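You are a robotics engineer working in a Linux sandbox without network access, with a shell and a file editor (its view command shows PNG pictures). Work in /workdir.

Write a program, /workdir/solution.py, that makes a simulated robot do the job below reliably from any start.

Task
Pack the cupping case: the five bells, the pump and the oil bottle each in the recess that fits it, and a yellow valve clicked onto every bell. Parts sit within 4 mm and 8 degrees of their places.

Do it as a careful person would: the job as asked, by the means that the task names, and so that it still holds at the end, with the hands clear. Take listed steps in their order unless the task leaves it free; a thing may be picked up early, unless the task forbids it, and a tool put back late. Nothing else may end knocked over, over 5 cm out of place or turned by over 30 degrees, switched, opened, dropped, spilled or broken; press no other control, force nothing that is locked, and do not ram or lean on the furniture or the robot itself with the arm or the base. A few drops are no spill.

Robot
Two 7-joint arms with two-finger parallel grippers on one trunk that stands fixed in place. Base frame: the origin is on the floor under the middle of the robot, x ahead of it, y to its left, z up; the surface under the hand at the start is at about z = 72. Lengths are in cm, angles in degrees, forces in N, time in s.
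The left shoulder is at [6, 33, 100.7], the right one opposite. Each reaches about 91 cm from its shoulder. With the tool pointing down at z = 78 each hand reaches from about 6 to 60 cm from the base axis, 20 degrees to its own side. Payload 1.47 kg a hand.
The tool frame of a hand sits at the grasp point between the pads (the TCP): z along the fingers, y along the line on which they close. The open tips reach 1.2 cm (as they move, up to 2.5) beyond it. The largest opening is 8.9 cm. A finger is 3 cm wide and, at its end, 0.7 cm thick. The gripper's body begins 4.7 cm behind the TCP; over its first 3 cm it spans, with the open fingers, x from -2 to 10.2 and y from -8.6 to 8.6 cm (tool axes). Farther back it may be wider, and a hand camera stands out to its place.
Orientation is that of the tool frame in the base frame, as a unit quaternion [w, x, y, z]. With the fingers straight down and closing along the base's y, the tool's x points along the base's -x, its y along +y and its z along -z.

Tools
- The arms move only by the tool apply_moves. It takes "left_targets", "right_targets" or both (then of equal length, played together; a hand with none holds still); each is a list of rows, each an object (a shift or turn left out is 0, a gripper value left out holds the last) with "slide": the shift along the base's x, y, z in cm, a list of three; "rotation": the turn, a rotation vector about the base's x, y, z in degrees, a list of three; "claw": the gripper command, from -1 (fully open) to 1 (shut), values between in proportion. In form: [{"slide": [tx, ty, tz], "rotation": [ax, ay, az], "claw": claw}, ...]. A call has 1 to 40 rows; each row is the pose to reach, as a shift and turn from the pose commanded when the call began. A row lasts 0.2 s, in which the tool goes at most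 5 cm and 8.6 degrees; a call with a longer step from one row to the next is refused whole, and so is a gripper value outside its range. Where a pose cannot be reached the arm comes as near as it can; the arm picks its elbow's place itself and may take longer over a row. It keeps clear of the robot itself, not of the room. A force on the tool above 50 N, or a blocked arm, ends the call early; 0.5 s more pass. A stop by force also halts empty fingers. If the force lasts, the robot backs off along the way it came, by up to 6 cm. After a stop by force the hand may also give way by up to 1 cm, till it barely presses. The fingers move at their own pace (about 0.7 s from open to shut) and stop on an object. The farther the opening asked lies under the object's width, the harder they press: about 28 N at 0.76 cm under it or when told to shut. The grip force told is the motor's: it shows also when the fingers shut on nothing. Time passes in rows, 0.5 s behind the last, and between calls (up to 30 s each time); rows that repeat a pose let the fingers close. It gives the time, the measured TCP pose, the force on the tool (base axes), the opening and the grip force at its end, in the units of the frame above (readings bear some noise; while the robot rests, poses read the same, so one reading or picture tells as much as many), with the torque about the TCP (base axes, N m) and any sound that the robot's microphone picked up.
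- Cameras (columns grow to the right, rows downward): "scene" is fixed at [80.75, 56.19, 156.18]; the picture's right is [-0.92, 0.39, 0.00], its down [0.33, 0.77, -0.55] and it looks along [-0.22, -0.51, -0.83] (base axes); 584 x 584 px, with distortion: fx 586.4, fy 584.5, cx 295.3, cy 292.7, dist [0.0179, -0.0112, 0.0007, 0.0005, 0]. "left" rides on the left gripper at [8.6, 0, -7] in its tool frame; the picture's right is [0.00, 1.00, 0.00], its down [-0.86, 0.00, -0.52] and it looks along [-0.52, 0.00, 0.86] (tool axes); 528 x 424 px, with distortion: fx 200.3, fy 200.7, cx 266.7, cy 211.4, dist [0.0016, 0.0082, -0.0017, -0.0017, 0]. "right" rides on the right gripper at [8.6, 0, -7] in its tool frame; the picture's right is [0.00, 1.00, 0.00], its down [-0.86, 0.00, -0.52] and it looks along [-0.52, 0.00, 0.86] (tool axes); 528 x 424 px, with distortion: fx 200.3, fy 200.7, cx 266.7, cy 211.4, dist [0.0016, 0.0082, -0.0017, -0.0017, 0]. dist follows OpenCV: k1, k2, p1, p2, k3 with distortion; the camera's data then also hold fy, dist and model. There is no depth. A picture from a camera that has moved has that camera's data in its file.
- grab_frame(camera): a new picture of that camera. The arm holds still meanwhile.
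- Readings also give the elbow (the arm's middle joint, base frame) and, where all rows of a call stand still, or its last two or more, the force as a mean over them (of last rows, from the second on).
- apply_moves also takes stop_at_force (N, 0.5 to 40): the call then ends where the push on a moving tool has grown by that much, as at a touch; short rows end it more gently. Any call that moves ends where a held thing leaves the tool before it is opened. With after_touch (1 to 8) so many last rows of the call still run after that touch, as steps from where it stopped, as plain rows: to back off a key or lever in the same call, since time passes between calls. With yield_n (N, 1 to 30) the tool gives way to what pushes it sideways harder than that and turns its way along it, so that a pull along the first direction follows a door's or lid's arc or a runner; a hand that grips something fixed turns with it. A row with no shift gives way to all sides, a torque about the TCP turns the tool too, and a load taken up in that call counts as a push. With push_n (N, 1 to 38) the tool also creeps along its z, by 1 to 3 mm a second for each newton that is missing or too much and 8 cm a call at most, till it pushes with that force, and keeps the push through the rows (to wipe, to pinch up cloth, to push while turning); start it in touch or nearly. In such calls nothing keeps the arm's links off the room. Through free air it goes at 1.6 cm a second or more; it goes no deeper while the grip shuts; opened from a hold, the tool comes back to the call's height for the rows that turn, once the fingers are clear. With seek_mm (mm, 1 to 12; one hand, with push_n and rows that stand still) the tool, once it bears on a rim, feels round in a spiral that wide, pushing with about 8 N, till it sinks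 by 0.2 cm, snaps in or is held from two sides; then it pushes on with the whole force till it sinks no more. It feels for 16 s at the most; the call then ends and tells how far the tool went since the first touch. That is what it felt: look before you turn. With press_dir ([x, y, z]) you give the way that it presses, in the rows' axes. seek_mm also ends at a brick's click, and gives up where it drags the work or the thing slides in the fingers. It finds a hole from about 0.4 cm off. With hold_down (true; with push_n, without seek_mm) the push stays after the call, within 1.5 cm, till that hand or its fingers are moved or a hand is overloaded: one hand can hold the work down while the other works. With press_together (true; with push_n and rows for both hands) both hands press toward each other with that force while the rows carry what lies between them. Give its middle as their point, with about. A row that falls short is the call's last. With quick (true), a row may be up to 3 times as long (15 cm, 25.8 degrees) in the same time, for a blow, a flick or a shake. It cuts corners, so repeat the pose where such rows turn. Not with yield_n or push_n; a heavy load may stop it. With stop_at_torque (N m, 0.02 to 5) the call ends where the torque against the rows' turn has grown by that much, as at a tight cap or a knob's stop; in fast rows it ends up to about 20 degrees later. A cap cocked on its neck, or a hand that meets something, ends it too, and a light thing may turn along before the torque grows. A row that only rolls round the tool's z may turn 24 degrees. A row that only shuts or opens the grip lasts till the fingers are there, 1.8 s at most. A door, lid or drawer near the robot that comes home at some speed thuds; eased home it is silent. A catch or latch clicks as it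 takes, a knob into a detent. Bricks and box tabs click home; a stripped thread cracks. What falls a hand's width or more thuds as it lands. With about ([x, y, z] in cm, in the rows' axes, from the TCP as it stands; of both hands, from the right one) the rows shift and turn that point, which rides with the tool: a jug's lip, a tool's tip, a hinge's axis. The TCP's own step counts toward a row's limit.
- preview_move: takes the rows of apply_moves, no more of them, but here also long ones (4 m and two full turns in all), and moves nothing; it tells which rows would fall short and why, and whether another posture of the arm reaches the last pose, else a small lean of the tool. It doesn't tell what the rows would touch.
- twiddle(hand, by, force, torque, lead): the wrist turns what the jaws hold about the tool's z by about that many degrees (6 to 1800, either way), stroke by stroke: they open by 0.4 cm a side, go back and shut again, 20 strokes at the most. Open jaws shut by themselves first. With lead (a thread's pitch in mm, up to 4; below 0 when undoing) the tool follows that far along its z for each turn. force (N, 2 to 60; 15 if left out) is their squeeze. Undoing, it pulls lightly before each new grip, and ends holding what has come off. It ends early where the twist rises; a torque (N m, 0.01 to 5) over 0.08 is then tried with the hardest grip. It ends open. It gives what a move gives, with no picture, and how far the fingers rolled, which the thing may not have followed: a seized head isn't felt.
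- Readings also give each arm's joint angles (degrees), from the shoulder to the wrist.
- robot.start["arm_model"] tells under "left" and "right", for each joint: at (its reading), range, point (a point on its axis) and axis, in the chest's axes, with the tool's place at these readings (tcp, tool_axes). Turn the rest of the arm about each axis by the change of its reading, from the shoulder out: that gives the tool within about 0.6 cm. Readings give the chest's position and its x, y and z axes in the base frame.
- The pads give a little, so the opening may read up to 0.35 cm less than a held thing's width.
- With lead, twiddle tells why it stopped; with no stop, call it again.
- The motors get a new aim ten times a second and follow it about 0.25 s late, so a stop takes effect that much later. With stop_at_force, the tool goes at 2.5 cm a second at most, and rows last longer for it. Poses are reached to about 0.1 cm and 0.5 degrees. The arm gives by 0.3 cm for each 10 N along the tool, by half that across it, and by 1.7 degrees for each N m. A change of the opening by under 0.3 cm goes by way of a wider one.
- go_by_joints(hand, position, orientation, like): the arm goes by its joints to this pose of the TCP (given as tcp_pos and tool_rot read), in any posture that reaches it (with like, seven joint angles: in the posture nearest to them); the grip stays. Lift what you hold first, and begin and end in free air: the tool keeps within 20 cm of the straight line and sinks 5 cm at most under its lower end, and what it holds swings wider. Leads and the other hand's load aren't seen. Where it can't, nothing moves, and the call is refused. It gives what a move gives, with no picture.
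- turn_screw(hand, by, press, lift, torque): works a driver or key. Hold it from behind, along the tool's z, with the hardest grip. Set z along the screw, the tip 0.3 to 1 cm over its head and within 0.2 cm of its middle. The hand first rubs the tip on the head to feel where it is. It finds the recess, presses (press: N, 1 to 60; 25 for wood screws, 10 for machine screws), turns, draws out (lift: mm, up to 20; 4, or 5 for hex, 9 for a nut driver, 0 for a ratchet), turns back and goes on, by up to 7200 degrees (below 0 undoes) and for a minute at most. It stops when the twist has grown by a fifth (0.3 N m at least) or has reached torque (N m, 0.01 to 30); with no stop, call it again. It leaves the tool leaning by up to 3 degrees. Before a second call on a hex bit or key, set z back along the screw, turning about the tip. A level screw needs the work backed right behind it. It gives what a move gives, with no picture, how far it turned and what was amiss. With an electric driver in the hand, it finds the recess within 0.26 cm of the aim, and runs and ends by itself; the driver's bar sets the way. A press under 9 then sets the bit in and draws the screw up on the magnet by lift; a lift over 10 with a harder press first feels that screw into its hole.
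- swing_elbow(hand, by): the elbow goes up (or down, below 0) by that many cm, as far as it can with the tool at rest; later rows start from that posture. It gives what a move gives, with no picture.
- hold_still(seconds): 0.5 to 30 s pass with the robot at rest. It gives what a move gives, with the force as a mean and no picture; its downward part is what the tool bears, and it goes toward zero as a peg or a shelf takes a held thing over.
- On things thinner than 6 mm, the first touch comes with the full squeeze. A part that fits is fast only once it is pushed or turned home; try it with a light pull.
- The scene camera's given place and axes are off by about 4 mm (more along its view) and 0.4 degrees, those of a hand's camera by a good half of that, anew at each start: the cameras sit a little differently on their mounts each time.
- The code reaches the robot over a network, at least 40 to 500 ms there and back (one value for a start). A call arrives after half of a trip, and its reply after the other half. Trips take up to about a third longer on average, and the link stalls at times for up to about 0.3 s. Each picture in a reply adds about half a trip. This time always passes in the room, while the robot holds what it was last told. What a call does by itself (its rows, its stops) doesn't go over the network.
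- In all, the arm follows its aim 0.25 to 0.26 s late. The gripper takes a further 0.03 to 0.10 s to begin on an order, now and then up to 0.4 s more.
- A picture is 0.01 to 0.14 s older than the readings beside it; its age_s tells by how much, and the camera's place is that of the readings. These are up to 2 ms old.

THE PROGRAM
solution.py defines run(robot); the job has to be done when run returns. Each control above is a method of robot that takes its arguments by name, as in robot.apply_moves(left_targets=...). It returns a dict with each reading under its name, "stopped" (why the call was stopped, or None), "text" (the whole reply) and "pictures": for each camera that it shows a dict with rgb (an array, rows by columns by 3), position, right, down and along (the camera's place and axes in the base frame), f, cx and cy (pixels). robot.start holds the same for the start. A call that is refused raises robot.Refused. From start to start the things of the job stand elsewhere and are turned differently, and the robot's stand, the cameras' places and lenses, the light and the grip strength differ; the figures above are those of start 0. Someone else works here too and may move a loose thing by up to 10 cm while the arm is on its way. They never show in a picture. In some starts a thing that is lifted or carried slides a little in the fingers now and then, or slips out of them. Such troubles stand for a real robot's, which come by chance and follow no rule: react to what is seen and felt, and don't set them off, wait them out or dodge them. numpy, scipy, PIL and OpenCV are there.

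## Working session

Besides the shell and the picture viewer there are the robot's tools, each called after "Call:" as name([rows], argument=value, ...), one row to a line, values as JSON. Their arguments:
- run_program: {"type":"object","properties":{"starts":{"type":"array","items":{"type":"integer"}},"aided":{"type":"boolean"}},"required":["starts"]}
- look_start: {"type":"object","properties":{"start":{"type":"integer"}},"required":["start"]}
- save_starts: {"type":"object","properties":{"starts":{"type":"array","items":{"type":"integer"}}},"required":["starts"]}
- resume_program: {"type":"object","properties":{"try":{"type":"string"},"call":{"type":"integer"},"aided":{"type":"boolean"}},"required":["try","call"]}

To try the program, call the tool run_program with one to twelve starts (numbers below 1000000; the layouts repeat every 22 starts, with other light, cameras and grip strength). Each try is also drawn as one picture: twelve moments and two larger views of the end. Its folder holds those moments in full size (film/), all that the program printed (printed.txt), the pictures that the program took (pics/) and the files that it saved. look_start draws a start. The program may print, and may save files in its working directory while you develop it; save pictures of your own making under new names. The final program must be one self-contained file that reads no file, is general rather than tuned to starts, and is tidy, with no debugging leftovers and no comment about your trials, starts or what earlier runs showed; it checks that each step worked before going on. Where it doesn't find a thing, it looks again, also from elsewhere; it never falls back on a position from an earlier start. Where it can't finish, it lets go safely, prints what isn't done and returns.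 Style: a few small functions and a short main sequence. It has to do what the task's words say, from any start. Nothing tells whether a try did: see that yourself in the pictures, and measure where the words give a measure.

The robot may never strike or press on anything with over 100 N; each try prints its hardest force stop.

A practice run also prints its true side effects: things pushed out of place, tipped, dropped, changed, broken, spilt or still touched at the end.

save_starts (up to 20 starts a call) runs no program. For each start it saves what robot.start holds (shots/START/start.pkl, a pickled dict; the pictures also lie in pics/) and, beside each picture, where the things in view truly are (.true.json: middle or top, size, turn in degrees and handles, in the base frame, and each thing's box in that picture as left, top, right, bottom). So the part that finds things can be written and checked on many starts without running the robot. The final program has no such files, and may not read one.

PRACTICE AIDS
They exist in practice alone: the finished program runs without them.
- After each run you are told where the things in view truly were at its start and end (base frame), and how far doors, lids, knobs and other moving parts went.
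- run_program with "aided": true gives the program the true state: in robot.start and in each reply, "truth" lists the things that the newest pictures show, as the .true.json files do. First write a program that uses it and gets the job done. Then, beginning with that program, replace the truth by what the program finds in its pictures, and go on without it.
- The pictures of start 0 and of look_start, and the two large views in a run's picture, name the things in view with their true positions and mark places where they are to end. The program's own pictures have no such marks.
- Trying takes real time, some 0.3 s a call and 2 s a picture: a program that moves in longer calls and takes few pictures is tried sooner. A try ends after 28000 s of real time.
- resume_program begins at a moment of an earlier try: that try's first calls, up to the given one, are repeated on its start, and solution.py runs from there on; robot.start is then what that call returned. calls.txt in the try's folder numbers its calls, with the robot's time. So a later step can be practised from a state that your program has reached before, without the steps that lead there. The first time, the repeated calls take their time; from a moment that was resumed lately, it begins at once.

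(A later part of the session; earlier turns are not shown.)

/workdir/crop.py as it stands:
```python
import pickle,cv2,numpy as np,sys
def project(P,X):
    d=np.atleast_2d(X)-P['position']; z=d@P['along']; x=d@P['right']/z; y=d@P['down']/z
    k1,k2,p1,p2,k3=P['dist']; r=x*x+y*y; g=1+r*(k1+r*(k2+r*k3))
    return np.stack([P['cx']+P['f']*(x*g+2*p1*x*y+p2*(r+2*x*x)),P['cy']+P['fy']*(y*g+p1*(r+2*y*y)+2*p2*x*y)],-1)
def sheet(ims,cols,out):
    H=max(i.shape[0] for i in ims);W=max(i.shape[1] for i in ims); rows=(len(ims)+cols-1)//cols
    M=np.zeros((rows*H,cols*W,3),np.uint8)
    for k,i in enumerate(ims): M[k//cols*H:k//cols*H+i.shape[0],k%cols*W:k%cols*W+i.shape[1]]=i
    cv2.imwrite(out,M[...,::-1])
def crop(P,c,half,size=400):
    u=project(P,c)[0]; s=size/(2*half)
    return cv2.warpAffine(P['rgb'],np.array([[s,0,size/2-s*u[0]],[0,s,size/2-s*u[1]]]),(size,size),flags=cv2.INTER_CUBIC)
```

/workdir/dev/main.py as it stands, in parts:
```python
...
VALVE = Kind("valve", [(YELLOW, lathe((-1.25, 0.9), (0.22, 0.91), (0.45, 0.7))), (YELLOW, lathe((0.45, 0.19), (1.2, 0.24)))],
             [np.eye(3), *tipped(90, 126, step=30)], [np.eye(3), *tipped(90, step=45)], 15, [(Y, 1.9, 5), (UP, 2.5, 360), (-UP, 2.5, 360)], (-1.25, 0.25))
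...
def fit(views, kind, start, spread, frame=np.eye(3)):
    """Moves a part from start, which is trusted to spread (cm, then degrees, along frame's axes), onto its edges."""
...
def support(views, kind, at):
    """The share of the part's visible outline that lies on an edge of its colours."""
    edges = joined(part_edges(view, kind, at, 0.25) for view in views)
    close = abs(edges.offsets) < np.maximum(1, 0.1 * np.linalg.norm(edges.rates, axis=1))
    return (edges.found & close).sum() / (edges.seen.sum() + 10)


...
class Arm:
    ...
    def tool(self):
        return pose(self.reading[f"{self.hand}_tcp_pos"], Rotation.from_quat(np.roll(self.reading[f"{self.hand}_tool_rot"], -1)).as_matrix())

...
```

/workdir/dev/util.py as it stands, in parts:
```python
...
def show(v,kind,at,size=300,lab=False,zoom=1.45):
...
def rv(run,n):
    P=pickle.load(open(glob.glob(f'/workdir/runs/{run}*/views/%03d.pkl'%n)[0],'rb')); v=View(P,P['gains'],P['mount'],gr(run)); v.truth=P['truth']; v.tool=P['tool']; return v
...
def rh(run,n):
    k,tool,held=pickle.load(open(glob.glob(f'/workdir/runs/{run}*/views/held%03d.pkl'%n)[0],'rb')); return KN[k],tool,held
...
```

Call:
run_program(starts=[18,7,8,10,13,14,16,20,21,11], aided=true)

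```text
start 18: the program ran to its end; ended at 952 s after 496 calls; force stops 0; side effects: none; picture: runs/012_start18/film.png
truly, at the start (base frame, cm): largest cupping bell middle [66.0, -24.9, 76.1], turned -133.0 degrees; large cupping bell middle [56.9, 23.2, 76.1], turned -118.0 degrees; medium cupping bell middle [78.9, 22.9, 76.1], turned 166.0 degrees; small cupping bell middle [40.8, -3.9, 73.8], turned 55.0 degrees; smallest cupping bell middle [47.3, -17.9, 76.1], turned -154.0 degrees; cupping pump middle [47.6, 14.8, 74.1], turned -89.0 degrees; mugwort oil bottle middle [76.1, 16.6, 76.1], turned -154.0 degrees; cupping valve middle [36.2, -4.2, 73.2], turned 1.0 degrees; cupping valve middle [66.7, -35.5, 72.9], turned -146.0 degrees; cupping valve middle [43.5, -7.4, 72.9], turned 87.0 degrees; cupping valve middle [83.4, 4.4, 72.9], turned 96.0 degrees; cupping valve middle [39.0, -12.6, 73.2], turned 97.0 degrees; yellow t-shirt middle [59.6, 40.4, 75.0]; cupping work board middle [63.5, -4.0, 72.4], turned -90.0 degrees; cupping case middle [67.5, -4.0, 74.2], turned -90.0 degrees
truly, at the end (base frame, cm): largest cupping bell middle [71.8, 5.1, 77.3], turned -116.0 degrees; large cupping bell middle [72.2, -4.3, 77.3], turned -133.0 degrees; medium cupping bell middle [72.2, -13.3, 77.3], turned -178.0 degrees; small cupping bell middle [64.5, 6.1, 77.3], turned 1.0 degrees; smallest cupping bell middle [65.2, -0.9, 77.3], turned -125.0 degrees; cupping pump middle [60.3, -4.3, 75.3], turned -90.0 degrees; mugwort oil bottle middle [65.6, -14.0, 77.3], turned -90.0 degrees; cupping valve middle [72.2, -4.3, 80.7], turned -33.0 degrees; cupping valve middle [65.1, -0.9, 80.6], turned -176.0 degrees; cupping valve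 middle [72.2, -13.3, 80.7], turned 167.0 degrees; cupping valve middle [64.5, 6.1, 80.6], turned -154.0 degrees; cupping valve middle [71.8, 5.1, 80.7], turned 128.0 degrees; yellow t-shirt middle [59.6, 40.4, 75.0]; green t-shirt middle [59.0, -45.7, 74.3]
truly, parts that move: flat batteries drawer slides from 0 (shut) to 90 (open) mm: 0 at the start, 0 to 0 on the way, 0 at the end; spare pegs drawer slides from 0 (shut) to 90 (open) mm: 0 at the start, 0 to 0 on the way, 0 at the end; odds and ends drawer slides from 0 (shut) to 90 (open) mm: 0 at the start, 0 to 0 on the way, 0 at the end; rubber bands drawer slides from 0 (shut) to 90 (open) mm: 0 at the start, 0 to 0 on the way, 0 at the end
Looking again: the valve does not lie in the hand as it should.
The case is packed.
pictures 83 calls 496 robot 952 s real 1654 s

start 7: the program ran to its end; ended at 670 s after 350 calls; force stops 0; side effects: none; picture: runs/012_start7/film.png
truly, at the start (base frame, cm): largest cupping bell middle [43.2, -14.0, 75.6], turned 4.0 degrees; large cupping bell middle [49.7, 30.5, 76.1], turned 175.0 degrees; medium cupping bell middle [56.8, 31.0, 76.1], turned 163.0 degrees; small cupping bell middle [50.5, -5.6, 76.1], turned -97.0 degrees; smallest cupping bell middle [70.8, -13.9, 76.1], turned 9.0 degrees; cupping pump middle [38.4, 4.3, 73.2], turned -12.0 degrees; mugwort oil bottle middle [79.3, 34.3, 76.1], turned 5.0 degrees; cupping valve middle [70.1, 26.9, 74.1], turned 21.0 degrees; cupping valve middle [70.8, -18.7, 74.1], turned -29.0 degrees; cupping valve middle [42.0, -3.0, 73.2], turned 155.0 degrees; cupping valve middle [47.2, 22.9, 74.1], turned 72.0 degrees; cupping valve middle [53.9, 1.5, 74.1], turned -32.0 degrees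; cupping work board middle [63.5, 6.0, 72.4], turned -90.0 degrees; cupping case middle [67.5, 6.0, 74.2], turned -90.0 degrees; green t-shirt middle [58.9, -36.0, 74.6]; yellow t-shirt middle [59.6, 50.4, 75.0]
truly, at the end (base frame, cm): largest cupping bell middle [71.7, 15.0, 77.3], turned 13.0 degrees; large cupping bell middle [72.3, 5.4, 77.3], turned 166.0 degrees; medium cupping bell middle [72.3, -3.4, 77.3], turned 109.0 degrees; small cupping bell middle [64.4, 15.9, 77.3], turned -62.0 degrees; smallest cupping bell middle [65.3, 9.0, 77.3], turned 10.0 degrees; cupping pump middle [60.3, 5.4, 75.3], turned -90.0 degrees; mugwort oil bottle middle [65.6, -4.1, 77.3], turned -90.0 degrees; cupping valve middle [65.3, 9.0, 80.6], turned 5.0 degrees; cupping valve middle [72.3, -3.4, 80.7], turned -12.0 degrees; cupping valve middle [64.4, 15.9, 80.6], turned -180.0 degrees; cupping valve middle [71.7, 15.0, 80.7], turned 68.0 degrees; cupping valve middle [72.3, 5.4, 80.7], turned -61.0 degrees; green t-shirt middle [58.9, -36.0, 74.6]; yellow t-shirt middle [59.6, 50.4, 75.0]
truly, parts that move: flat batteries drawer slides from 0 (shut) to 90 (open) mm: 0 at the start, 0 to 0 on the way, 0 at the end; spare pegs drawer slides from 0 (shut) to 90 (open) mm: 0 at the start, 0 to 0 on the way, 0 at the end; rubber bands drawer slides from 0 (shut) to 90 (open) mm: 0 at the start, 0 to 0 on the way, 0 at the end; odds and ends drawer slides from 0 (shut) to 90 (open) mm: 0 at the start, 0 to 0 on the way, 0 at the end
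The case is packed.
pictures 61 calls 350 robot 670 s real 1098 s

start 8: the program ran to its end; ended at 805 s after 360 calls; force stops 0; side effects: none; picture: runs/012_start8/film.png
truly, at the start (base frame, cm): largest cupping bell middle [78.3, -13.8, 76.1], turned -101.0 degrees; large cupping bell middle [55.8, 33.0, 76.1], turned 83.0 degrees; medium cupping bell middle [89.0, 29.9, 75.2], turned -90.0 degrees; small cupping bell middle [52.8, -19.3, 76.1], turned 23.0 degrees; smallest cupping bell middle [48.0, -6.2, 76.1], turned -16.0 degrees; cupping pump middle [44.1, 19.0, 73.9], turned -9.0 degrees; mugwort oil bottle middle [76.6, 32.0, 76.1], turned -36.0 degrees; cupping valve middle [46.8, 26.2, 74.1], turned -13.0 degrees; cupping valve middle [69.8, -12.6, 74.1], turned -95.0 degrees; cupping valve middle [61.4, 23.8, 74.1], turned -61.0 degrees; cupping valve middle [54.3, -9.8, 74.1], turned -95.0 degrees; cupping valve middle [46.8, -18.3, 74.1], turned 114.0 degrees; yellow t-shirt middle [59.6, 50.4, 75.0]; cupping work board middle [63.5, 6.0, 72.4], turned -90.0 degrees; cupping case middle [67.5, 6.0, 74.2], turned -90.0 degrees
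truly, at the end (base frame, cm): largest cupping bell middle [71.8, 14.9, 77.3], turned -116.0 degrees; large cupping bell middle [72.3, 5.4, 77.3], turned 19.0 degrees; medium cupping bell middle [72.4, -3.4, 77.3], turned -121.0 degrees; small cupping bell middle [64.6, 16.0, 77.3], turned 48.0 degrees; smallest cupping bell middle [65.4, 9.0, 77.3], turned -12.0 degrees; cupping pump middle [60.4, 5.5, 75.3], turned -90.0 degrees; mugwort oil bottle middle [65.7, -4.1, 77.3], turned -90.0 degrees; cupping valve middle [64.6, 16.0, 80.6], turned -44.0 degrees; cupping valve middle [71.8, 14.9, 80.7], turned -91.0 degrees; cupping valve middle [65.4, 9.0, 80.6], turned -35.0 degrees; cupping valve middle [72.4, -3.4, 80.6], turned -101.0 degrees; cupping valve middle [72.3, 5.4, 80.7], turned 131.0 degrees; green t-shirt middle [58.9, -36.0, 74.6]; yellow t-shirt middle [59.6, 50.4, 75.0]
truly, parts that move: spare pegs drawer slides from 0 (shut) to 90 (open) mm: 0 at the start, 0 to 0 on the way, 0 at the end; rubber bands drawer slides from 0 (shut) to 90 (open) mm: 0 at the start, 0 to 0 on the way, 0 at the end; odds and ends drawer slides from 0 (shut) to 90 (open) mm: 0 at the start, 0 to 0 on the way, 0 at the end; flat batteries drawer slides from 0 (shut) to 90 (open) mm: 0 at the start, 0 to 0 on the way, 0 at the end
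The case is packed.
pictures 61 calls 360 robot 805 s real 1283 s

start 10: the program ran to its end; ended at 834 s after 415 calls; force stops 0; side effects: none; picture: runs/012_start10/film.png
truly, at the start (base frame, cm): largest cupping bell middle [76.6, -21.6, 76.1], turned -79.0 degrees; large cupping bell middle [83.2, 30.8, 75.6], turned 109.0 degrees; medium cupping bell middle [86.9, 11.4, 75.2], turned -104.0 degrees; small cupping bell middle [49.7, -4.7, 76.1], turned 52.0 degrees; smallest cupping bell middle [52.6, 2.3, 76.1], turned 20.0 degrees; cupping pump middle [48.7, 31.0, 74.1], turned 26.0 degrees; mugwort oil bottle middle [40.7, 19.9, 75.2], turned -142.0 degrees; cupping valve middle [48.3, 8.6, 74.1], turned 87.0 degrees; cupping valve middle [63.4, -20.2, 74.1], turned 12.0 degrees; cupping valve middle [52.8, -22.4, 74.1], turned 131.0 degrees; cupping valve middle [84.7, -0.6, 73.2], turned 87.0 degrees; cupping valve middle [38.8, 4.2, 73.2], turned 85.0 degrees; green t-shirt middle [58.9, -36.0, 74.6]; cupping work board middle [63.5, 6.0, 72.4], turned -90.0 degrees; cupping case middle [67.5, 6.0, 74.2], turned -90.0 degrees; folded child's t-shirt middle [84.0, -38.9, 75.1], turned -89.0 degrees
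truly, at the end (base frame, cm): largest cupping bell middle [71.8, 15.1, 77.3], turned -16.0 degrees; large cupping bell middle [72.3, 5.4, 77.3], turned 93.0 degrees; medium cupping bell middle [72.4, -3.4, 77.3], turned -131.0 degrees; small cupping bell middle [64.6, 15.9, 77.3], turned 60.0 degrees; smallest cupping bell middle [65.4, 9.0, 77.3], turned 22.0 degrees; cupping pump middle [60.3, 5.4, 75.3], turned -91.0 degrees; mugwort oil bottle middle [65.7, -3.9, 77.3], turned -91.0 degrees; cupping valve middle [64.6, 15.9, 80.6], turned 106.0 degrees; cupping valve middle [72.4, -3.4, 80.7], turned 30.0 degrees; cupping valve middle [65.4, 9.0, 80.6], turned 70.0 degrees; cupping valve middle [71.8, 15.1, 80.7], turned 76.0 degrees; cupping valve middle [72.3, 5.4, 80.7], turned 95.0 degrees; green t-shirt middle [58.9, -36.0, 74.6]; yellow t-shirt middle [59.6, 50.4, 75.0]
truly, parts that move: spare pegs drawer slides from 0 (shut) to 90 (open) mm: 0 at the start, 0 to 0 on the way, 0 at the end; rubber bands drawer slides from 0 (shut) to 90 (open) mm: 0 at the start, 0 to 0 on the way, 0 at the end; flat batteries drawer slides from 0 (shut) to 90 (open) mm: 0 at the start, 0 to 0 on the way, 0 at the end; odds and ends drawer slides from 0 (shut) to 90 (open) mm: 0 at the start, 0 to 0 on the way, 0 at the end
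The case is packed.
pictures 67 calls 415 robot 834 s real 1376 s

start 13: the program ran to its end; ended at 857 s after 409 calls; force stops 0; side effects: none; picture: runs/012_start13/film.png
truly, at the start (base frame, cm): largest cupping bell middle [83.6, -12.7, 75.2], turned -78.0 degrees; large cupping bell middle [65.5, 34.5, 76.1], turned 176.0 degrees; medium cupping bell middle [79.4, 26.2, 76.1], turned 14.0 degrees; small cupping bell middle [42.4, -17.8, 75.2], turned -45.0 degrees; smallest cupping bell middle [72.4, -26.3, 73.4], turned 11.0 degrees; cupping pump middle [43.6, 29.7, 73.8], turned -128.0 degrees; mugwort oil bottle middle [69.2, 23.6, 76.1], turned -155.0 degrees; cupping valve middle [61.7, -11.2, 74.1], turned -52.0 degrees; cupping valve middle [53.4, 21.5, 74.1], turned 151.0 degrees; cupping valve middle [38.1, 4.6, 73.2], turned 156.0 degrees; cupping valve middle [51.7, -16.3, 74.1], turned 21.0 degrees; cupping valve middle [45.3, -4.7, 73.2], turned -137.0 degrees; green t-shirt middle [58.9, -36.0, 74.6]; cupping work board middle [63.5, 6.0, 72.4], turned -90.0 degrees; cupping case middle [67.5, 6.0, 74.2], turned -90.0 degrees
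truly, at the end (base frame, cm): largest cupping bell middle [71.5, 15.0, 77.3], turned -62.0 degrees; large cupping bell middle [72.1, 5.5, 77.3], turned 147.0 degrees; medium cupping bell middle [72.3, -3.5, 77.3], turned -2.0 degrees; small cupping bell middle [64.1, 16.0, 77.3], turned 2.0 degrees; smallest cupping bell middle [65.2, 9.0, 77.3], turned 31.0 degrees; cupping pump middle [60.1, 5.3, 75.3], turned -90.0 degrees; mugwort oil bottle middle [65.5, -4.2, 77.3], turned -89.0 degrees; cupping valve middle [72.3, -3.5, 80.7], turned 2.0 degrees; cupping valve middle [64.1, 16.0, 80.6], turned 147.0 degrees; cupping valve middle [71.5, 15.0, 80.7], turned -178.0 degrees; cupping valve middle [65.2, 9.0, 80.6], turned 15.0 degrees; cupping valve middle [72.1, 5.5, 80.7], turned -108.0 degrees; green t-shirt middle [58.9, -36.0, 74.6]; yellow t-shirt middle [59.6, 50.4, 75.0]
truly, parts that move: flat batteries drawer slides from 0 (shut) to 90 (open) mm: 0 at the start, 0 to 0 on the way, 0 at the end; spare pegs drawer slides from 0 (shut) to 90 (open) mm: 0 at the start, 0 to 0 on the way, 0 at the end; rubber bands drawer slides from 0 (shut) to 90 (open) mm: 0 at the start, 0 to 0 on the way, 0 at the end; odds and ends drawer slides from 0 (shut) to 90 (open) mm: 0 at the start, 0 to 0 on the way, 0 at the end
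Looking again: the 3.7 cm bell is not in its place.
The case is packed.
pictures 76 calls 409 robot 857 s real 1407 s

start 14: the program ran to its end; ended at 850 s after 401 calls; force stops 0; side effects: none; picture: runs/012_start14/film.png
truly, at the start (base frame, cm): largest cupping bell middle [84.0, -20.1, 75.2], turned -102.0 degrees; large cupping bell middle [70.4, 26.6, 76.1], turned 168.0 degrees; medium cupping bell middle [53.8, 26.2, 76.1], turned 90.0 degrees; small cupping bell middle [49.0, -18.0, 76.1], turned -14.0 degrees; smallest cupping bell middle [58.4, -16.6, 76.1], turned 149.0 degrees; cupping pump middle [49.8, 10.5, 74.1], turned -88.0 degrees; mugwort oil bottle middle [73.2, 39.2, 73.3], turned 76.0 degrees; cupping valve middle [65.8, -17.3, 74.1], turned 139.0 degrees; cupping valve middle [36.0, 12.2, 73.2], turned 133.0 degrees; cupping valve middle [72.9, -16.1, 74.1], turned -88.0 degrees; cupping valve middle [51.9, 21.6, 74.1], turned -180.0 degrees; cupping valve middle [40.5, 24.1, 73.2], turned 33.0 degrees; cupping work board middle [63.5, 6.0, 72.4], turned -90.0 degrees; cupping case middle [67.5, 6.0, 74.2], turned -90.0 degrees; green t-shirt middle [58.9, -36.0, 74.6]
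truly, at the end (base frame, cm): largest cupping bell middle [71.8, 15.0, 77.3], turned -54.0 degrees; large cupping bell middle [72.4, 5.6, 77.3], turned 140.0 degrees; medium cupping bell middle [72.3, -3.4, 77.3], turned 46.0 degrees; small cupping bell middle [64.5, 15.9, 77.3], turned 15.0 degrees; smallest cupping bell middle [65.4, 9.1, 77.3], turned 167.0 degrees; cupping pump middle [60.4, 5.6, 75.3], turned -90.0 degrees; mugwort oil bottle middle [65.7, -4.0, 77.3], turned -90.0 degrees; cupping valve middle [72.4, -3.4, 80.7], turned 149.0 degrees; cupping valve middle [72.4, 5.6, 80.7], turned 105.0 degrees; cupping valve middle [65.4, 9.1, 80.6], turned -39.0 degrees; cupping valve middle [64.5, 15.9, 80.6], turned -179.0 degrees; cupping valve middle [71.8, 15.0, 80.7], turned -55.0 degrees; green t-shirt middle [58.9, -36.0, 74.6]; yellow t-shirt middle [59.6, 50.4, 75.0]
truly, parts that move: odds and ends drawer slides from 0 (shut) to 90 (open) mm: 0 at the start, 0 to 0 on the way, 0 at the end
The case is packed.
pictures 67 calls 401 robot 850 s real 1347 s

start 16: the program ran to its end; ended at 635 s after 345 calls; force stops 0; side effects: none; picture: runs/012_start16/film.png
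truly, at the start (base frame, cm): largest cupping bell middle [57.8, -21.9, 76.1], turned 178.0 degrees; large cupping bell middle [52.1, 6.9, 76.1], turned -98.0 degrees; medium cupping bell middle [78.3, 32.1, 76.1], turned 83.0 degrees; small cupping bell middle [68.5, -20.9, 76.1], turned -93.0 degrees; smallest cupping bell middle [75.8, -20.5, 76.1], turned -172.0 degrees; cupping pump middle [39.5, 25.7, 73.2], turned -73.0 degrees; mugwort oil bottle middle [64.3, 23.8, 76.1], turned 69.0 degrees; cupping valve middle [44.8, -15.7, 72.9], turned -85.0 degrees; cupping valve middle [42.4, 15.1, 73.2], turned -17.0 degrees; cupping valve middle [59.4, 28.0, 74.1], turned 58.0 degrees; cupping valve middle [45.2, 9.4, 73.2], turned 128.0 degrees; cupping valve middle [41.5, -9.0, 73.2], turned -17.0 degrees; green t-shirt middle [58.9, -36.0, 74.6]; cupping work board middle [63.5, 6.0, 72.4], turned -90.0 degrees; cupping case middle [67.5, 6.0, 74.2], turned -90.0 degrees
truly, at the end (base frame, cm): largest cupping bell middle [71.8, 14.9, 77.3], turned -137.0 degrees; large cupping bell middle [72.2, 5.4, 77.3], turned -117.0 degrees; medium cupping bell middle [72.4, -3.6, 77.3], turned 50.0 degrees; small cupping bell middle [64.5, 15.9, 77.3], turned -65.0 degrees; smallest cupping bell middle [65.4, 8.9, 77.3], turned -140.0 degrees; cupping pump middle [60.4, 5.4, 75.3], turned -89.0 degrees; mugwort oil bottle middle [65.8, -4.0, 77.3], turned 89.0 degrees; cupping valve middle [65.4, 8.9, 80.6], turned 92.0 degrees; cupping valve middle [72.4, -3.6, 80.7], turned -34.0 degrees; cupping valve middle [64.5, 15.9, 80.6], turned 62.0 degrees; cupping valve middle [71.8, 14.9, 80.7], turned 108.0 degrees; cupping valve middle [72.2, 5.4, 80.7], turned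 -2.0 degrees; green t-shirt middle [58.9, -36.0, 74.6]; yellow t-shirt middle [59.6, 50.4, 75.0]
truly, parts that move: rubber bands drawer slides from 0 (shut) to 90 (open) mm: 0 at the start, 0 to 0 on the way, 0 at the end; odds and ends drawer slides from 0 (shut) to 90 (open) mm: 0 at the start, 0 to 0 on the way, 0 at the end
The case is packed.
pictures 61 calls 345 robot 635 s real 1047 s

start 20: the program ran to its end; ended at 765 s after 366 calls; force stops 0; side effects: none; picture: runs/012_start20/film.png
truly, at the start (base frame, cm): largest cupping bell middle [83.2, -8.5, 75.7], turned -115.0 degrees; large cupping bell middle [42.9, 36.2, 75.2], turned -19.0 degrees; medium cupping bell middle [79.6, 33.8, 76.1], turned -144.0 degrees; small cupping bell middle [53.1, -17.7, 76.1], turned -54.0 degrees; smallest cupping bell middle [62.3, -14.5, 76.1], turned 56.0 degrees; cupping pump middle [51.5, 30.5, 74.1], turned -84.0 degrees; mugwort oil bottle middle [65.8, 36.7, 76.1], turned -46.0 degrees; cupping valve middle [46.8, 13.4, 74.1], turned -55.0 degrees; cupping valve middle [57.8, 35.8, 74.1], turned 75.0 degrees; cupping valve middle [69.7, 31.3, 74.1], turned 41.0 degrees; cupping valve middle [72.0, -16.8, 74.1], turned -125.0 degrees; cupping valve middle [53.9, -1.3, 74.1], turned 49.0 degrees; green t-shirt middle [58.9, -31.0, 74.6]; cupping work board middle [63.5, 11.0, 72.4], turned -90.0 degrees; cupping case middle [67.5, 11.0, 74.2], turned -90.0 degrees
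truly, at the end (base frame, cm): largest cupping bell middle [71.7, 20.0, 77.3], turned -83.0 degrees; large cupping bell middle [72.4, 10.5, 77.3], turned -47.0 degrees; medium cupping bell middle [72.3, 1.6, 77.3], turned -168.0 degrees; small cupping bell middle [64.6, 20.9, 77.3], turned 3.0 degrees; smallest cupping bell middle [65.3, 14.0, 77.3], turned 86.0 degrees; cupping pump middle [60.4, 10.5, 75.3], turned -90.0 degrees; mugwort oil bottle middle [65.7, 0.9, 77.3], turned -90.0 degrees; cupping valve middle [65.3, 14.0, 80.6], turned -67.0 degrees; cupping valve middle [72.4, 10.5, 80.7], turned 61.0 degrees; cupping valve middle [64.6, 20.9, 80.6], turned 39.0 degrees; cupping valve middle [71.7, 20.0, 80.7], turned -96.0 degrees; cupping valve middle [72.3, 1.6, 80.6], turned 2.0 degrees; green t-shirt middle [58.9, -31.0, 74.6]; yellow t-shirt middle [59.6, 55.4, 75.0]
truly, parts that move: flat batteries drawer slides from 0 (shut) to 90 (open) mm: 0 at the start, 0 to 0 on the way, 0 at the end; spare pegs drawer slides from 0 (shut) to 90 (open) mm: 0 at the start, 0 to 0 on the way, 0 at the end; rubber bands drawer slides from 0 (shut) to 90 (open) mm: 0 at the start, 0 to 0 on the way, 0 at the end; odds and ends drawer slides from 0 (shut) to 90 (open) mm: 0 at the start, 0 to 0 on the way, 0 at the end
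The case is packed.
pictures 62 calls 366 robot 765 s real 1217 s

start 21: the program ran to its end; ended at 812 s after 407 calls; force stops 0; side effects: none; picture: runs/012_start21/film.png
truly, at the start (base frame, cm): largest cupping bell middle [86.8, 3.7, 75.2], turned -2.0 degrees; large cupping bell middle [61.2, 35.8, 76.1], turned -122.0 degrees; medium cupping bell middle [77.7, 31.4, 76.1], turned -72.0 degrees; small cupping bell middle [43.6, -1.4, 75.2], turned 15.0 degrees; smallest cupping bell middle [51.1, -10.3, 76.1], turned -46.0 degrees; cupping pump middle [49.4, 32.9, 74.1], turned -101.0 degrees; mugwort oil bottle middle [50.7, 22.2, 76.1], turned 158.0 degrees; cupping valve middle [84.4, 18.8, 73.2], turned -99.0 degrees; cupping valve middle [47.1, 4.6, 74.1], turned -52.0 degrees; cupping valve middle [41.1, 12.3, 73.2], turned -123.0 degrees; cupping valve middle [60.3, -16.4, 74.1], turned -77.0 degrees; cupping valve middle [65.1, -19.3, 73.2], turned -129.0 degrees; green t-shirt middle [58.9, -31.0, 74.6]; cupping work board middle [63.5, 11.0, 72.4], turned -90.0 degrees; cupping case middle [67.5, 11.0, 74.2], turned -90.0 degrees
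truly, at the end (base frame, cm): largest cupping bell middle [71.8, 19.8, 77.3], turned -1.0 degrees; large cupping bell middle [72.3, 10.4, 77.3], turned -140.0 degrees; medium cupping bell middle [72.4, 1.5, 77.3], turned -105.0 degrees; small cupping bell middle [64.5, 20.9, 77.3], turned 34.0 degrees; smallest cupping bell middle [65.4, 14.1, 77.3], turned -28.0 degrees; cupping pump middle [60.4, 10.4, 75.3], turned -90.0 degrees; mugwort oil bottle middle [65.8, 1.0, 77.3], turned 90.0 degrees; cupping valve middle [64.5, 20.9, 80.6], turned -43.0 degrees; cupping valve middle [72.4, 1.5, 80.7], turned -99.0 degrees; cupping valve middle [71.8, 19.8, 80.7], turned -111.0 degrees; cupping valve middle [72.3, 10.4, 80.7], turned -47.0 degrees; cupping valve middle [65.4, 14.1, 80.6], turned 10.0 degrees; green t-shirt middle [59.0, -30.7, 74.3]; yellow t-shirt middle [59.6, 55.4, 75.0]
truly, parts that move: flat batteries drawer slides from 0 (shut) to 90 (open) mm: 0 at the start, 0 to 0 on the way, 0 at the end; spare pegs drawer slides from 0 (shut) to 90 (open) mm: 0 at the start, 0 to 0 on the way, 0 at the end; rubber bands drawer slides from 0 (shut) to 90 (open) mm: 0 at the start, 0 to 0 on the way, 0 at the end; odds and ends drawer slides from 0 (shut) to 90 (open) mm: 0 at the start, 0 to 0 on the way, 0 at the end
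The case is packed.
pictures 68 calls 407 robot 812 s real 1381 s

start 11: the program ran to its end; ended at 1015 s after 514 calls; force stops 0; side effects: none; picture: runs/012_start11/film.png
truly, at the start (base frame, cm): largest cupping bell middle [74.7, -20.6, 76.1], turned 84.0 degrees; large cupping bell middle [84.1, 33.1, 75.2], turned -130.0 degrees; medium cupping bell middle [67.8, 24.4, 76.1], turned 25.0 degrees; small cupping bell middle [50.0, -1.0, 76.1], turned -47.0 degrees; smallest cupping bell middle [90.4, -19.1, 75.2], turned -149.0 degrees; cupping pump middle [50.7, 23.1, 74.1], turned 91.0 degrees; mugwort oil bottle middle [60.6, 31.5, 75.2], turned 9.0 degrees; cupping valve middle [47.0, -20.2, 74.1], turned 32.0 degrees; cupping valve middle [38.8, -3.5, 73.2], turned 9.0 degrees; cupping valve middle [48.5, 7.6, 74.1], turned 114.0 degrees; cupping valve middle [37.1, 16.6, 73.2], turned -124.0 degrees; cupping valve middle [85.4, -14.3, 73.2], turned 22.0 degrees; cupping work board middle [63.5, 1.0, 72.4], turned -90.0 degrees; cupping case middle [67.5, 1.0, 74.2], turned -90.0 degrees; yellow t-shirt middle [59.6, 45.4, 75.0]
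truly, at the end (base frame, cm): largest cupping bell middle [71.0, 9.0, 77.3], turned 97.0 degrees; large cupping bell middle [71.5, -0.4, 77.3], turned -163.0 degrees; medium cupping bell middle [71.5, -9.3, 77.3], turned 0.0 degrees; small cupping bell middle [63.7, 10.0, 77.3], turned -30.0 degrees; smallest cupping bell middle [64.6, 3.1, 77.3], turned -127.0 degrees; cupping pump middle [59.5, -0.4, 75.4], turned -90.0 degrees; mugwort oil bottle middle [64.8, -9.8, 77.3], turned -91.0 degrees; cupping valve middle [71.5, -9.3, 80.7], turned 63.0 degrees; cupping valve middle [71.0, 9.0, 80.7], turned 40.0 degrees; cupping valve middle [64.5, 3.1, 80.7], turned 169.0 degrees; cupping valve middle [63.7, 10.0, 80.6], turned -143.0 degrees; cupping valve middle [71.5, -0.4, 80.7], turned 39.0 degrees; green t-shirt middle [58.9, -41.0, 74.6]; yellow t-shirt middle [59.6, 45.4, 75.0]
truly, parts that move: spare pegs drawer slides from 0 (shut) to 90 (open) mm: 0 at the start, 0 to 0 on the way, 0 at the end; rubber bands drawer slides from 0 (shut) to 90 (open) mm: 0 at the start, 0 to 0 on the way, 0 at the end; odds and ends drawer slides from 0 (shut) to 90 (open) mm: 0 at the start, 0 to 0 on the way, 0 at the end; flat batteries drawer slides from 0 (shut) to 90 (open) mm: 0 at the start, 0 to 0 on the way, 0 at the end
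Looking again: the 3.7 cm bell is not in its place.
Looking again: the pump is not in its place.
Looking again: the fingers did not close on the valve.
The case is packed.
pictures 105 calls 514 robot 1015 s real 1729 s
```

```bash
cd /workdir; for s in 11 13; do echo == $s; grep -n -B22 "PRINT Looking again: the \(3.7\|pump\)" runs/012_start$s/log.txt | grep -v "picture\|ap 1 " | sed 's/{.stop_at_force.: \(.\)}/sf\1/; s/| expected.*//; s/\[ *-\?[0-9]* \+-\?[0-9]* \+-\?[0-9]* \+-\?[0-9]* \+-\?[0-9]* \+-\?[0-9]* \+-\?[0-9]*\]//' | cut -c1-290; grep SURVEY runs/012_start$s/log.txt | cut -c1-60; done
```

```text
== 11
162-  seen 3.7 cm bell [49.92 -0.92 76.08] t0 ERR [-0.08  0.08 -0.02] true t0 y-47.0 s0.81
164-      #136 279s l ap 4 [ 0.09  0.23 -0.69] sf5 -> [50.27 -1.2  82.68] F [0.0, 0.7, 0.0] w 4.72 0.1   
165-      #137 283s l ap 14 [-0.05  0.08 -5.36] sf5 -> [50.16 -1.08 77.28] F [0.0, 0.1, -0.2] w 4.72 0.0   
167-      #139 285s l ap 6 [0. 0. 3.]  -> [50.24 -1.07 80.29] F [0.2, -0.5, 0.2] w 3.54 24.9   
168-      #140 287s l ap 4 [0.   0.   4.83]  -> [50.18 -1.02 85.13] F [1.0, 1.0, -0.9] w 3.54 24.6   
169-      #141 289s l ap 8 [11.74 12.65  0.22]  -> [61.96 11.63 85.29] F [-0.2, 0.5, 0.2] w 3.54 24.7   
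171-  case [67.48  1.08 75.45] moved [0.05 0.05 0.  ] -0.06 n 229
172-  in hand 3.7 cm bell [61.67 11.72 84.06] t1 ERR [-0.13  0.02 -0.04] true t0 y-28.0 moved [ 0.   -0.01 -0.01] [ 0.03 -0.62  0.01] s0.82 
173-      #143 291s l ap 4 [ 2.82 -0.71 -0.16]  -> [64.8  10.87 85.18] F [-0.1, -0.1, 0.2] w 3.54 24.7   
174-  insert 3.7 cm bell [64.78 10.92 78.53]
175-      #144 294s l ap 14 [-0.02  0.05 -5.  ] sf5 -> [64.71 10.94 80.2 ] F [0.0, -0.5, -0.3] w 3.54 24.8   
176-      #145 296s l ap 4 [ 0.07 -0.02 -0.52] sf5 -> [64.79 10.87 79.67] F [-0.1, 0.6, -0.3] w 3.54 24.9  STOP stopped in row 4 (left hand): the force on the tool changed by as much 
177-      #146 297s l ap 10 [ 0.    0.   -1.52] sf3 -> [64.77 10.88 79.63] F [0.1, 0.3, -0.1] w 3.54 24.8  STOP stopped in row 3 (left hand): the force on the tool changed by as much 
178-      #147 306s l ap 3 [0. 0. 0.] {'push_n': 8, 'seek_mm': 5} -> [64.43 10.91 78.56] F [-1.7, -0.3, 1.5] w 3.54 24.6  STOP stopped in row 3 (left hand): it sank and bears again, or is held from ['the left tool went since the first touch: [-0.37, 0.07, 0.03]']
180-      #149 308s l ap 6 [0.01 0.05 6.  ]  -> [64.44 11.01 84.54] F [0.8, -1.0, -0.5] w 4.64 0.0   
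183-  seated 3.7 cm bell [64.19 11.   77.3 ] t0 ERR [-0.11 -0.    0.  ] true t0 y-29.0 off [-0.31 -0.    0.  ] s0.80
184:PRINT Looking again: the 3.7 cm bell is not in its place.
--
315-      #261 497s l ap 6 [0. 0. 3.]  -> [ 38.58 -13.91  78.11] F [-1.0, -0.4, -1.2] w 2.48 25.4   
316-      #262 499s l ap 5 [0.   0.   5.96]  -> [ 38.5  -14.06  84.01] F [0.1, 0.5, -0.8] w 2.48 24.4   
317-      #263 502s l ap 12 [21.57 17.66  0.23]  -> [60.08  3.75 84.2 ] F [0.4, 0.3, -1.1] w 2.48 25.0   
319-  case [67.36  1.06 75.45] moved [ 0.07 -0.07  0.  ] 0.17 n 127
320-  in hand pump [60.07  3.77 82.2 ] t1 ERR [-0.03  0.17 -0.2 ] true t1 y-90.0 moved [ 0.    0.02 -0.09] [-0.03 -0.47  0.62] s0.63 
321-      #265 504s l ap 3 [0.   0.   0.51]  -> [60.04  3.67 84.88] F [-0.3, 0.4, -0.6] w 2.48 24.7   
322-      #266 505s l ap 4 [ 0.15 -3.12 -0.78]  -> [60.26  0.55 84.04] F [-1.1, -0.1, 0.3] w 2.48 24.8   
323-  insert pump [60.19  0.55 77.35]
324-      #267 508s l ap 14 [-0.07  0.   -5.04] sf5 -> [60.21  0.59 78.9 ] F [0.2, -0.6, -0.7] w 2.48 25.3   
325-      #268 510s l ap 3 [-0.02 -0.03  0.07] sf5 -> [60.05  0.49 79.02] F [-0.2, 0.0, -0.5] w 2.48 24.9   
326-      #269 511s l ap 3 [ 0.1   0.04 -0.01] sf5 -> [60.3   0.58 79.08] F [-0.3, -0.2, -1.0] w 2.48 24.4   
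327-      #270 512s l ap 3 [-0.08 -0.02 -0.06] sf5 -> [60.2   0.59 79.02] F [0.1, -0.5, -0.3] w 2.48 24.7   
328-      #271 514s l ap 4 [-0.01 -0.04 -0.52] sf5 -> [60.18  0.48 78.48] F [0.0, -0.2, -0.4] w 2.48 24.8   
329-      #272 515s l ap 10 [ 0.   0.  -1.5] sf3 -> [60.17  0.42 78.41] F [0.3, 0.4, 1.1] w 2.48 25.1  STOP stopped in row 4 (left hand): the force on the tool changed by as much 
330-      #273 526s l ap 3 [0. 0. 0.] {'push_n': 8, 'seek_mm': 5} -> [59.39 -0.17 78.04] F [-1.8, -0.7, 7.1] w 2.48 25.3   ['the left tool went since the first touch: [-0.85, -0.64, -0.29]']
332-      #275 530s l ap 6 [-0.01 -0.    6.  ]  -> [59.47  0.08 83.59] F [-0.1, 0.7, 0.7] w 3.56 0.0   
335-  seated pump [59.45  0.56 75.35] t0 ERR [ 0.05  0.96 -0.05] true t0 y-90.0 off [-0.71  0.01 -0.  ] s0.48
336:PRINT Looking again: the pump is not in its place.
SURVEY case [67.45  1.   75.45] [-0.    0.   -0.01] [array([
SURVEY case [67.37  1.05 75.45] [-0.    0.    0.25] [array([
SURVEY case [66.6   0.14 75.45] [-0.    0.   -0.26] [array([
SURVEY case [66.6   0.12 75.45] [-0.    0.   -0.36] [array([
SURVEY case [66.61  0.11 75.45] [-0.    0.   -0.28] [array([
== 13
140-      #114 240s l ap 4 [ 0.08  0.02 -0.65] sf5 -> [ 42.6  -18.08  81.76] F [-0.4, -0.4, 0.1] w 4.65 0.0   
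141-      #115 244s l ap 14 [-0.07  0.01 -5.35] sf5 -> [ 42.66 -18.03  76.38] F [-0.6, 0.7, -0.3] w 4.65 0.1   
143-      #117 247s l ap 6 [0. 0. 3.]  -> [ 42.64 -18.02  79.34] F [-0.3, 0.0, -1.4] w 3.51 19.6   
144-      #118 248s l ap 5 [0.   0.   5.73]  -> [ 42.56 -18.    85.  ] F [0.8, 0.6, -0.8] w 3.51 20.1   
145-      #119 252s l ap 16 [19.43 34.66  0.2 ]  -> [62.11 16.71 85.37] F [0.6, 0.4, 0.7] w 3.51 19.9   
147-  case [67.47  6.06 75.45] moved [-0.05  0.01  0.  ] 0.02 n 226
148-  in hand 3.7 cm bell [61.73 16.82 84.21] t1 ERR [-0.07  0.02  0.01] true t0 y-1.0 moved [ 0.02 -0.   -0.02] [-0.01 -0.07  0.01] s0.87 
149-      #121 254s l ap 4 [ 2.73 -0.83 -0.3 ]  -> [64.85 15.8  84.94] F [0.3, 0.2, -0.4] w 3.51 19.7   
150-  insert 3.7 cm bell [64.84 15.88 78.46]
151-      #122 257s l ap 13 [-0.01  0.08 -4.83] sf5 -> [64.77 15.84 80.08] F [0.2, -0.6, -0.9] w 3.51 20.1   
152-      #123 259s l ap 4 [ 0.07  0.04 -0.47] sf5 -> [64.8  15.91 79.73] F [-0.3, -0.1, 0.2] w 3.51 20.0   
153-      #124 260s l ap 3 [ 0.02 -0.02 -0.08] sf5 -> [64.87 15.79 79.61] F [0.2, 0.8, -0.3] w 3.51 19.7   
154-      #125 262s l ap 10 [ 0.    0.   -1.52] sf3 -> [64.86 15.82 79.57] F [0.7, 0.2, -0.1] w 3.51 19.8  STOP stopped in row 3 (left hand): the force on the tool changed by as much 
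155-      #126 279s l ap 3 [0. 0. 0.] {'push_n': 8, 'seek_mm': 5} -> [64.32 15.86 78.34] F [0.6, 0.3, 10.3] w 3.51 19.8   ['the left tool went since the first touch: [-0.56, 0.06, -0.09]']
157-      #128 283s l ap 6 [0.01 0.03 6.  ]  -> [64.07 16.17 83.53] F [-0.1, -1.3, -0.4] w 4.66 0.1   
160-  seated 3.7 cm bell [64.02 15.94 77.3 ] t0 ERR [0.02 0.04 0.  ] true t0 y2.0 off [-0.44 -0.04  0.  ] s0.79
161:PRINT Looking again: the 3.7 cm bell is not in its place.
SURVEY case [67.47  6.07 75.45] [-0.   -0.    0.02] [array([
SURVEY case [67.28  5.97 75.45] [ 0.  -0.   0.5] [array([ 0.
SURVEY case [67.28  5.94 75.45] [ 0.   -0.    0.47] [array([
```

```bash
cd /workdir; F='s/{.stop_at_force.: \([0-9]*\)}/sf\1/; s/| expected.*//; s/\[ *-\?[0-9]* \+-\?[0-9]* \+-\?[0-9]* \+-\?[0-9]* \+-\?[0-9]* \+-\?[0-9]* \+-\?[0-9]*\]//'; grep -B18 "PRINT Looking again: the valve does" runs/012_start18/log.txt | sed "$F" | cut -c1-200; echo; grep -B12 "PRINT Looking again: the fingers" runs/012_start11/log.txt | sed "$F" | cut -c1-200; grep -A13 "SURVEY" runs/012_start11/log.txt | tail -28 | grep "valve.*7[234]\.[0-9 ]*\] t" | cut -c1-150; grep -c "STOP" runs/012*/log.txt | tr '\n' ' '; grep -h "sf5\|force': 5" runs/01[12]*/log.txt | grep -c STOP
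```

```text
  seen valve [38.5   5.65 72.9 ] t90 ERR [ 0.1   0.05 -0.1 ] true t86 y145.0 s0.63
      #285 530s l ap 1 0.32432432432432434  -> [39.25  6.28 82.59] F [-0.5, 0.3, -0.4] w 2.95 0.0   
      #286 534s l ap 15 [ 0.15  0.27 -5.64] sf5 -> [39.4   6.64 76.83] F [-0.1, 0.3, 0.0] w 2.95 0.0   
      #287 536s l ap 7 [-0.   -0.09 -1.99] sf5 -> [39.5   6.65 74.99] F [-0.1, -0.7, 0.2] w 2.95 0.1   
      #288 537s l ap 3 [-0.07 -0.07 -0.1 ] sf5 -> [39.41  6.52 74.94] F [0.4, -0.1, -0.2] w 2.95 0.0   
      #289 538s l ap 1 0.8423423423423424  -> [39.4   6.54 74.83] F [0.3, 0.7, -0.7] w 1.85 28.1   
      #290 540s l ap 6 [0. 0. 3.]  -> [39.4   6.43 77.84] F [-0.4, -0.3, 0.0] w 1.85 28.1   
      #291 541s l ap 5 [0.   0.   5.69]  -> [39.49  6.51 83.56] F [0.5, 0.2, -0.9] w 1.85 27.9   
      #292 546s l ap 19 [ 33.7  -10.58   4.41]  -> [73.11 -3.95 88.08] F [0.8, -0.3, -0.3] w 1.85 27.6   
    picture 43
  case [67.4  -3.92 75.45] moved [ 0.03 -0.04  0.  ] 0.03 n 77
  seated 5.1 cm bell [72.16 -4.39 77.3 ] t0 ERR [0.06 0.01 0.  ] true t0 y-134.0 off [0.02 0.03 0.  ] s0.80
      #294 550s l ap 19 [-33.71  10.5   -1.83]  -> [39.38  6.44 86.27] F [0.9, -0.6, -1.0] w 1.85 27.6   
      #295 554s l ap 14 [ 0.01  0.05 -5.71] sf5 -> [39.28  6.5  80.58] F [0.3, 0.5, 0.0] w 1.85 28.5   
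      #296 557s l ap 14 [ 0.01  0.05 -5.71] sf5 -> [39.47  6.6  74.73] F [-0.2, 0.1, 1.1] w 1.85 28.2   
      #297 558s l ap 1 0.3355855855855856  -> [39.47  6.59 74.72] F [-0.1, 0.5, -0.4] w 2.94 0.1   
      #298 560s l ap 6 [-0.02  0.01  6.  ]  -> [39.39  6.71 80.74] F [-0.1, -0.3, 0.9] w 2.94 0.0   
      #299 561s l ap 1 -1.0  -> [39.4   6.7  80.73] F [-0.1, -0.1, 0.9] w 8.83 0.0   
PRINT Looking again: the valve does not lie in the hand as it should.

      #355 697s l ap 18 [-30.98  31.07  11.46]  -> [40.07 40.04 99.9 ] F [0.2, -0.3, -0.6] w 8.89 0.1   
PLAN valve [37.09 16.56 73.25] t0  right w 1.9 [ 37.1  16.5 75.2] ti  19 ro  0 tw   5 re 42 -> [ 71.4  -0.4 82.6] ti  19 ro  0 tw   3 re 57 valve onto the 5.1 cm bell
      #357 704s r ap 22 [ -2.91  56.78 -17.7 ]  -> [37.19 16.56 82.48] F [1.2, -0.2, 0.6] w 8.9 0.1   
    picture 69
  seen valve [36.99 16.54 73.25] t0 ERR [-0.11 -0.06  0.05] true t0 y-124.0 s0.62
      #360 706s r ap 1 0.32432432432432434  -> [37.17 16.55 82.43] F [-0.1, -0.2, 1.1] w 2.95 0.1   
      #361 710s r ap 13 [-0.19 -0.04 -4.51] sf5 -> [36.88 16.49 77.88] F [-0.1, -0.2, 0.8] w 2.95 0.0   
      #362 712s r ap 9 [ 0.1   0.02 -2.71] sf5 -> [36.96 16.51 75.14] F [-0.5, -0.4, -0.2] w 2.95 0.0   
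      #363 713s r ap 1 0.8423423423423424  -> [36.95 16.51 75.12] F [0.5, 0.4, -0.2] w 0.72 0.0   
      #364 714s r ap 1 0.8378378378378378  -> [36.95 16.51 75.13] F [-0.7, 1.1, 0.4] w 0.72 0.1   
      #365 716s r ap 6 [ 0.01 -0.    6.  ]  -> [37.06 16.5  81.15] F [0.3, 0.4, -0.6] w 0.72 0.1   
      #366 717s r ap 1 -1.0  -> [37.06 16.53 81.19] F [-1.0, -1.0, 0.1] w 8.87 0.1   
PRINT Looking again: the fingers did not close on the valve.
    valve [38.47  6.58 73.25] t0 ERR [-0.13 -0.02  0.05] true t0 y52.0 s0.76
    valve [43.5  19.06 73.25] t0 ERR [-0.1  -0.04  0.05] true t0 y-126.0 s0.76
    valve [ 46.9  -20.26  74.15] t0 ERR [-0.1  -0.06  0.05] true t0 y32.0 s0.73
    valve [48.41  7.51 74.21] t6 ERR [-0.09 -0.09  0.11] true t0 y114.0 s0.68
runs/012_start10/log.txt:20 runs/012_start11/log.txt:21 runs/012_start13/log.txt:20 runs/012_start14/log.txt:20 runs/012_start16/log.txt:18 runs/012_start18/log.txt:20 runs/012_start20/log.txt:18 runs/012_start21/log.txt:20 runs/012_start7/log.txt:21 runs/012_start8/log.txt:18 2
```

```bash
cd /workdir/dev; cat > t2.py <<'E'
from util import *
ims=[];lab=[]
L=[('012_start18',43)]
rows=[]
for f in sorted(glob.glob('/workdir/runs/01[12]*/views/held*.pkl')):
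    run=f.split('/')[3]; n=int(f[-7:-4]); k,tool,held=rh(run,n)
    if k is VALVE:
        v=rv(run,n); at=fit([v],k,tool@held,[0.1,0.03,0.1,1,1.5,1],tool[:3,:3]); rows.append((support([v],k,at),run,n,v,at))
rows.sort(key=lambda r:r[0])
for s,run,n,v,at in rows[:6]:
    print(run,n,s,[(t['centre']-at[:3,3],t['tilt']) for t in v.truth if 'valve' in t['name'] and t['centre'][2]>81.5])
    ims+=[show(v,VALVE,at,260,zoom=1.6)]; lab+=[show(v,VALVE,at,260,True,zoom=1.6)]
sheet(ims+lab,len(ims),'/workdir/v/m1.png')
E
python t2.py
```

```text
012_start11 92 0.06896551724137931 [(array([-0.15,  0.04,  0.66]), 6)]
012_start18 43 0.16129032258064516 [(array([-0.17, -0.04, -0.09]), 3)]
011_start2 45 0.32142857142857145 [(array([0.01, 0.13, 0.07]), 1)]
011_start19 51 0.3225806451612903 [(array([0.04, 0.08, 0.03]), 1)]
012_start10 48 0.3333333333333333 [(array([ 0.03, -0.06, -0.03]), 0)]
012_start18 63 0.3333333333333333 [(array([-0.08, -0.11, -0.01]), 1)]
```

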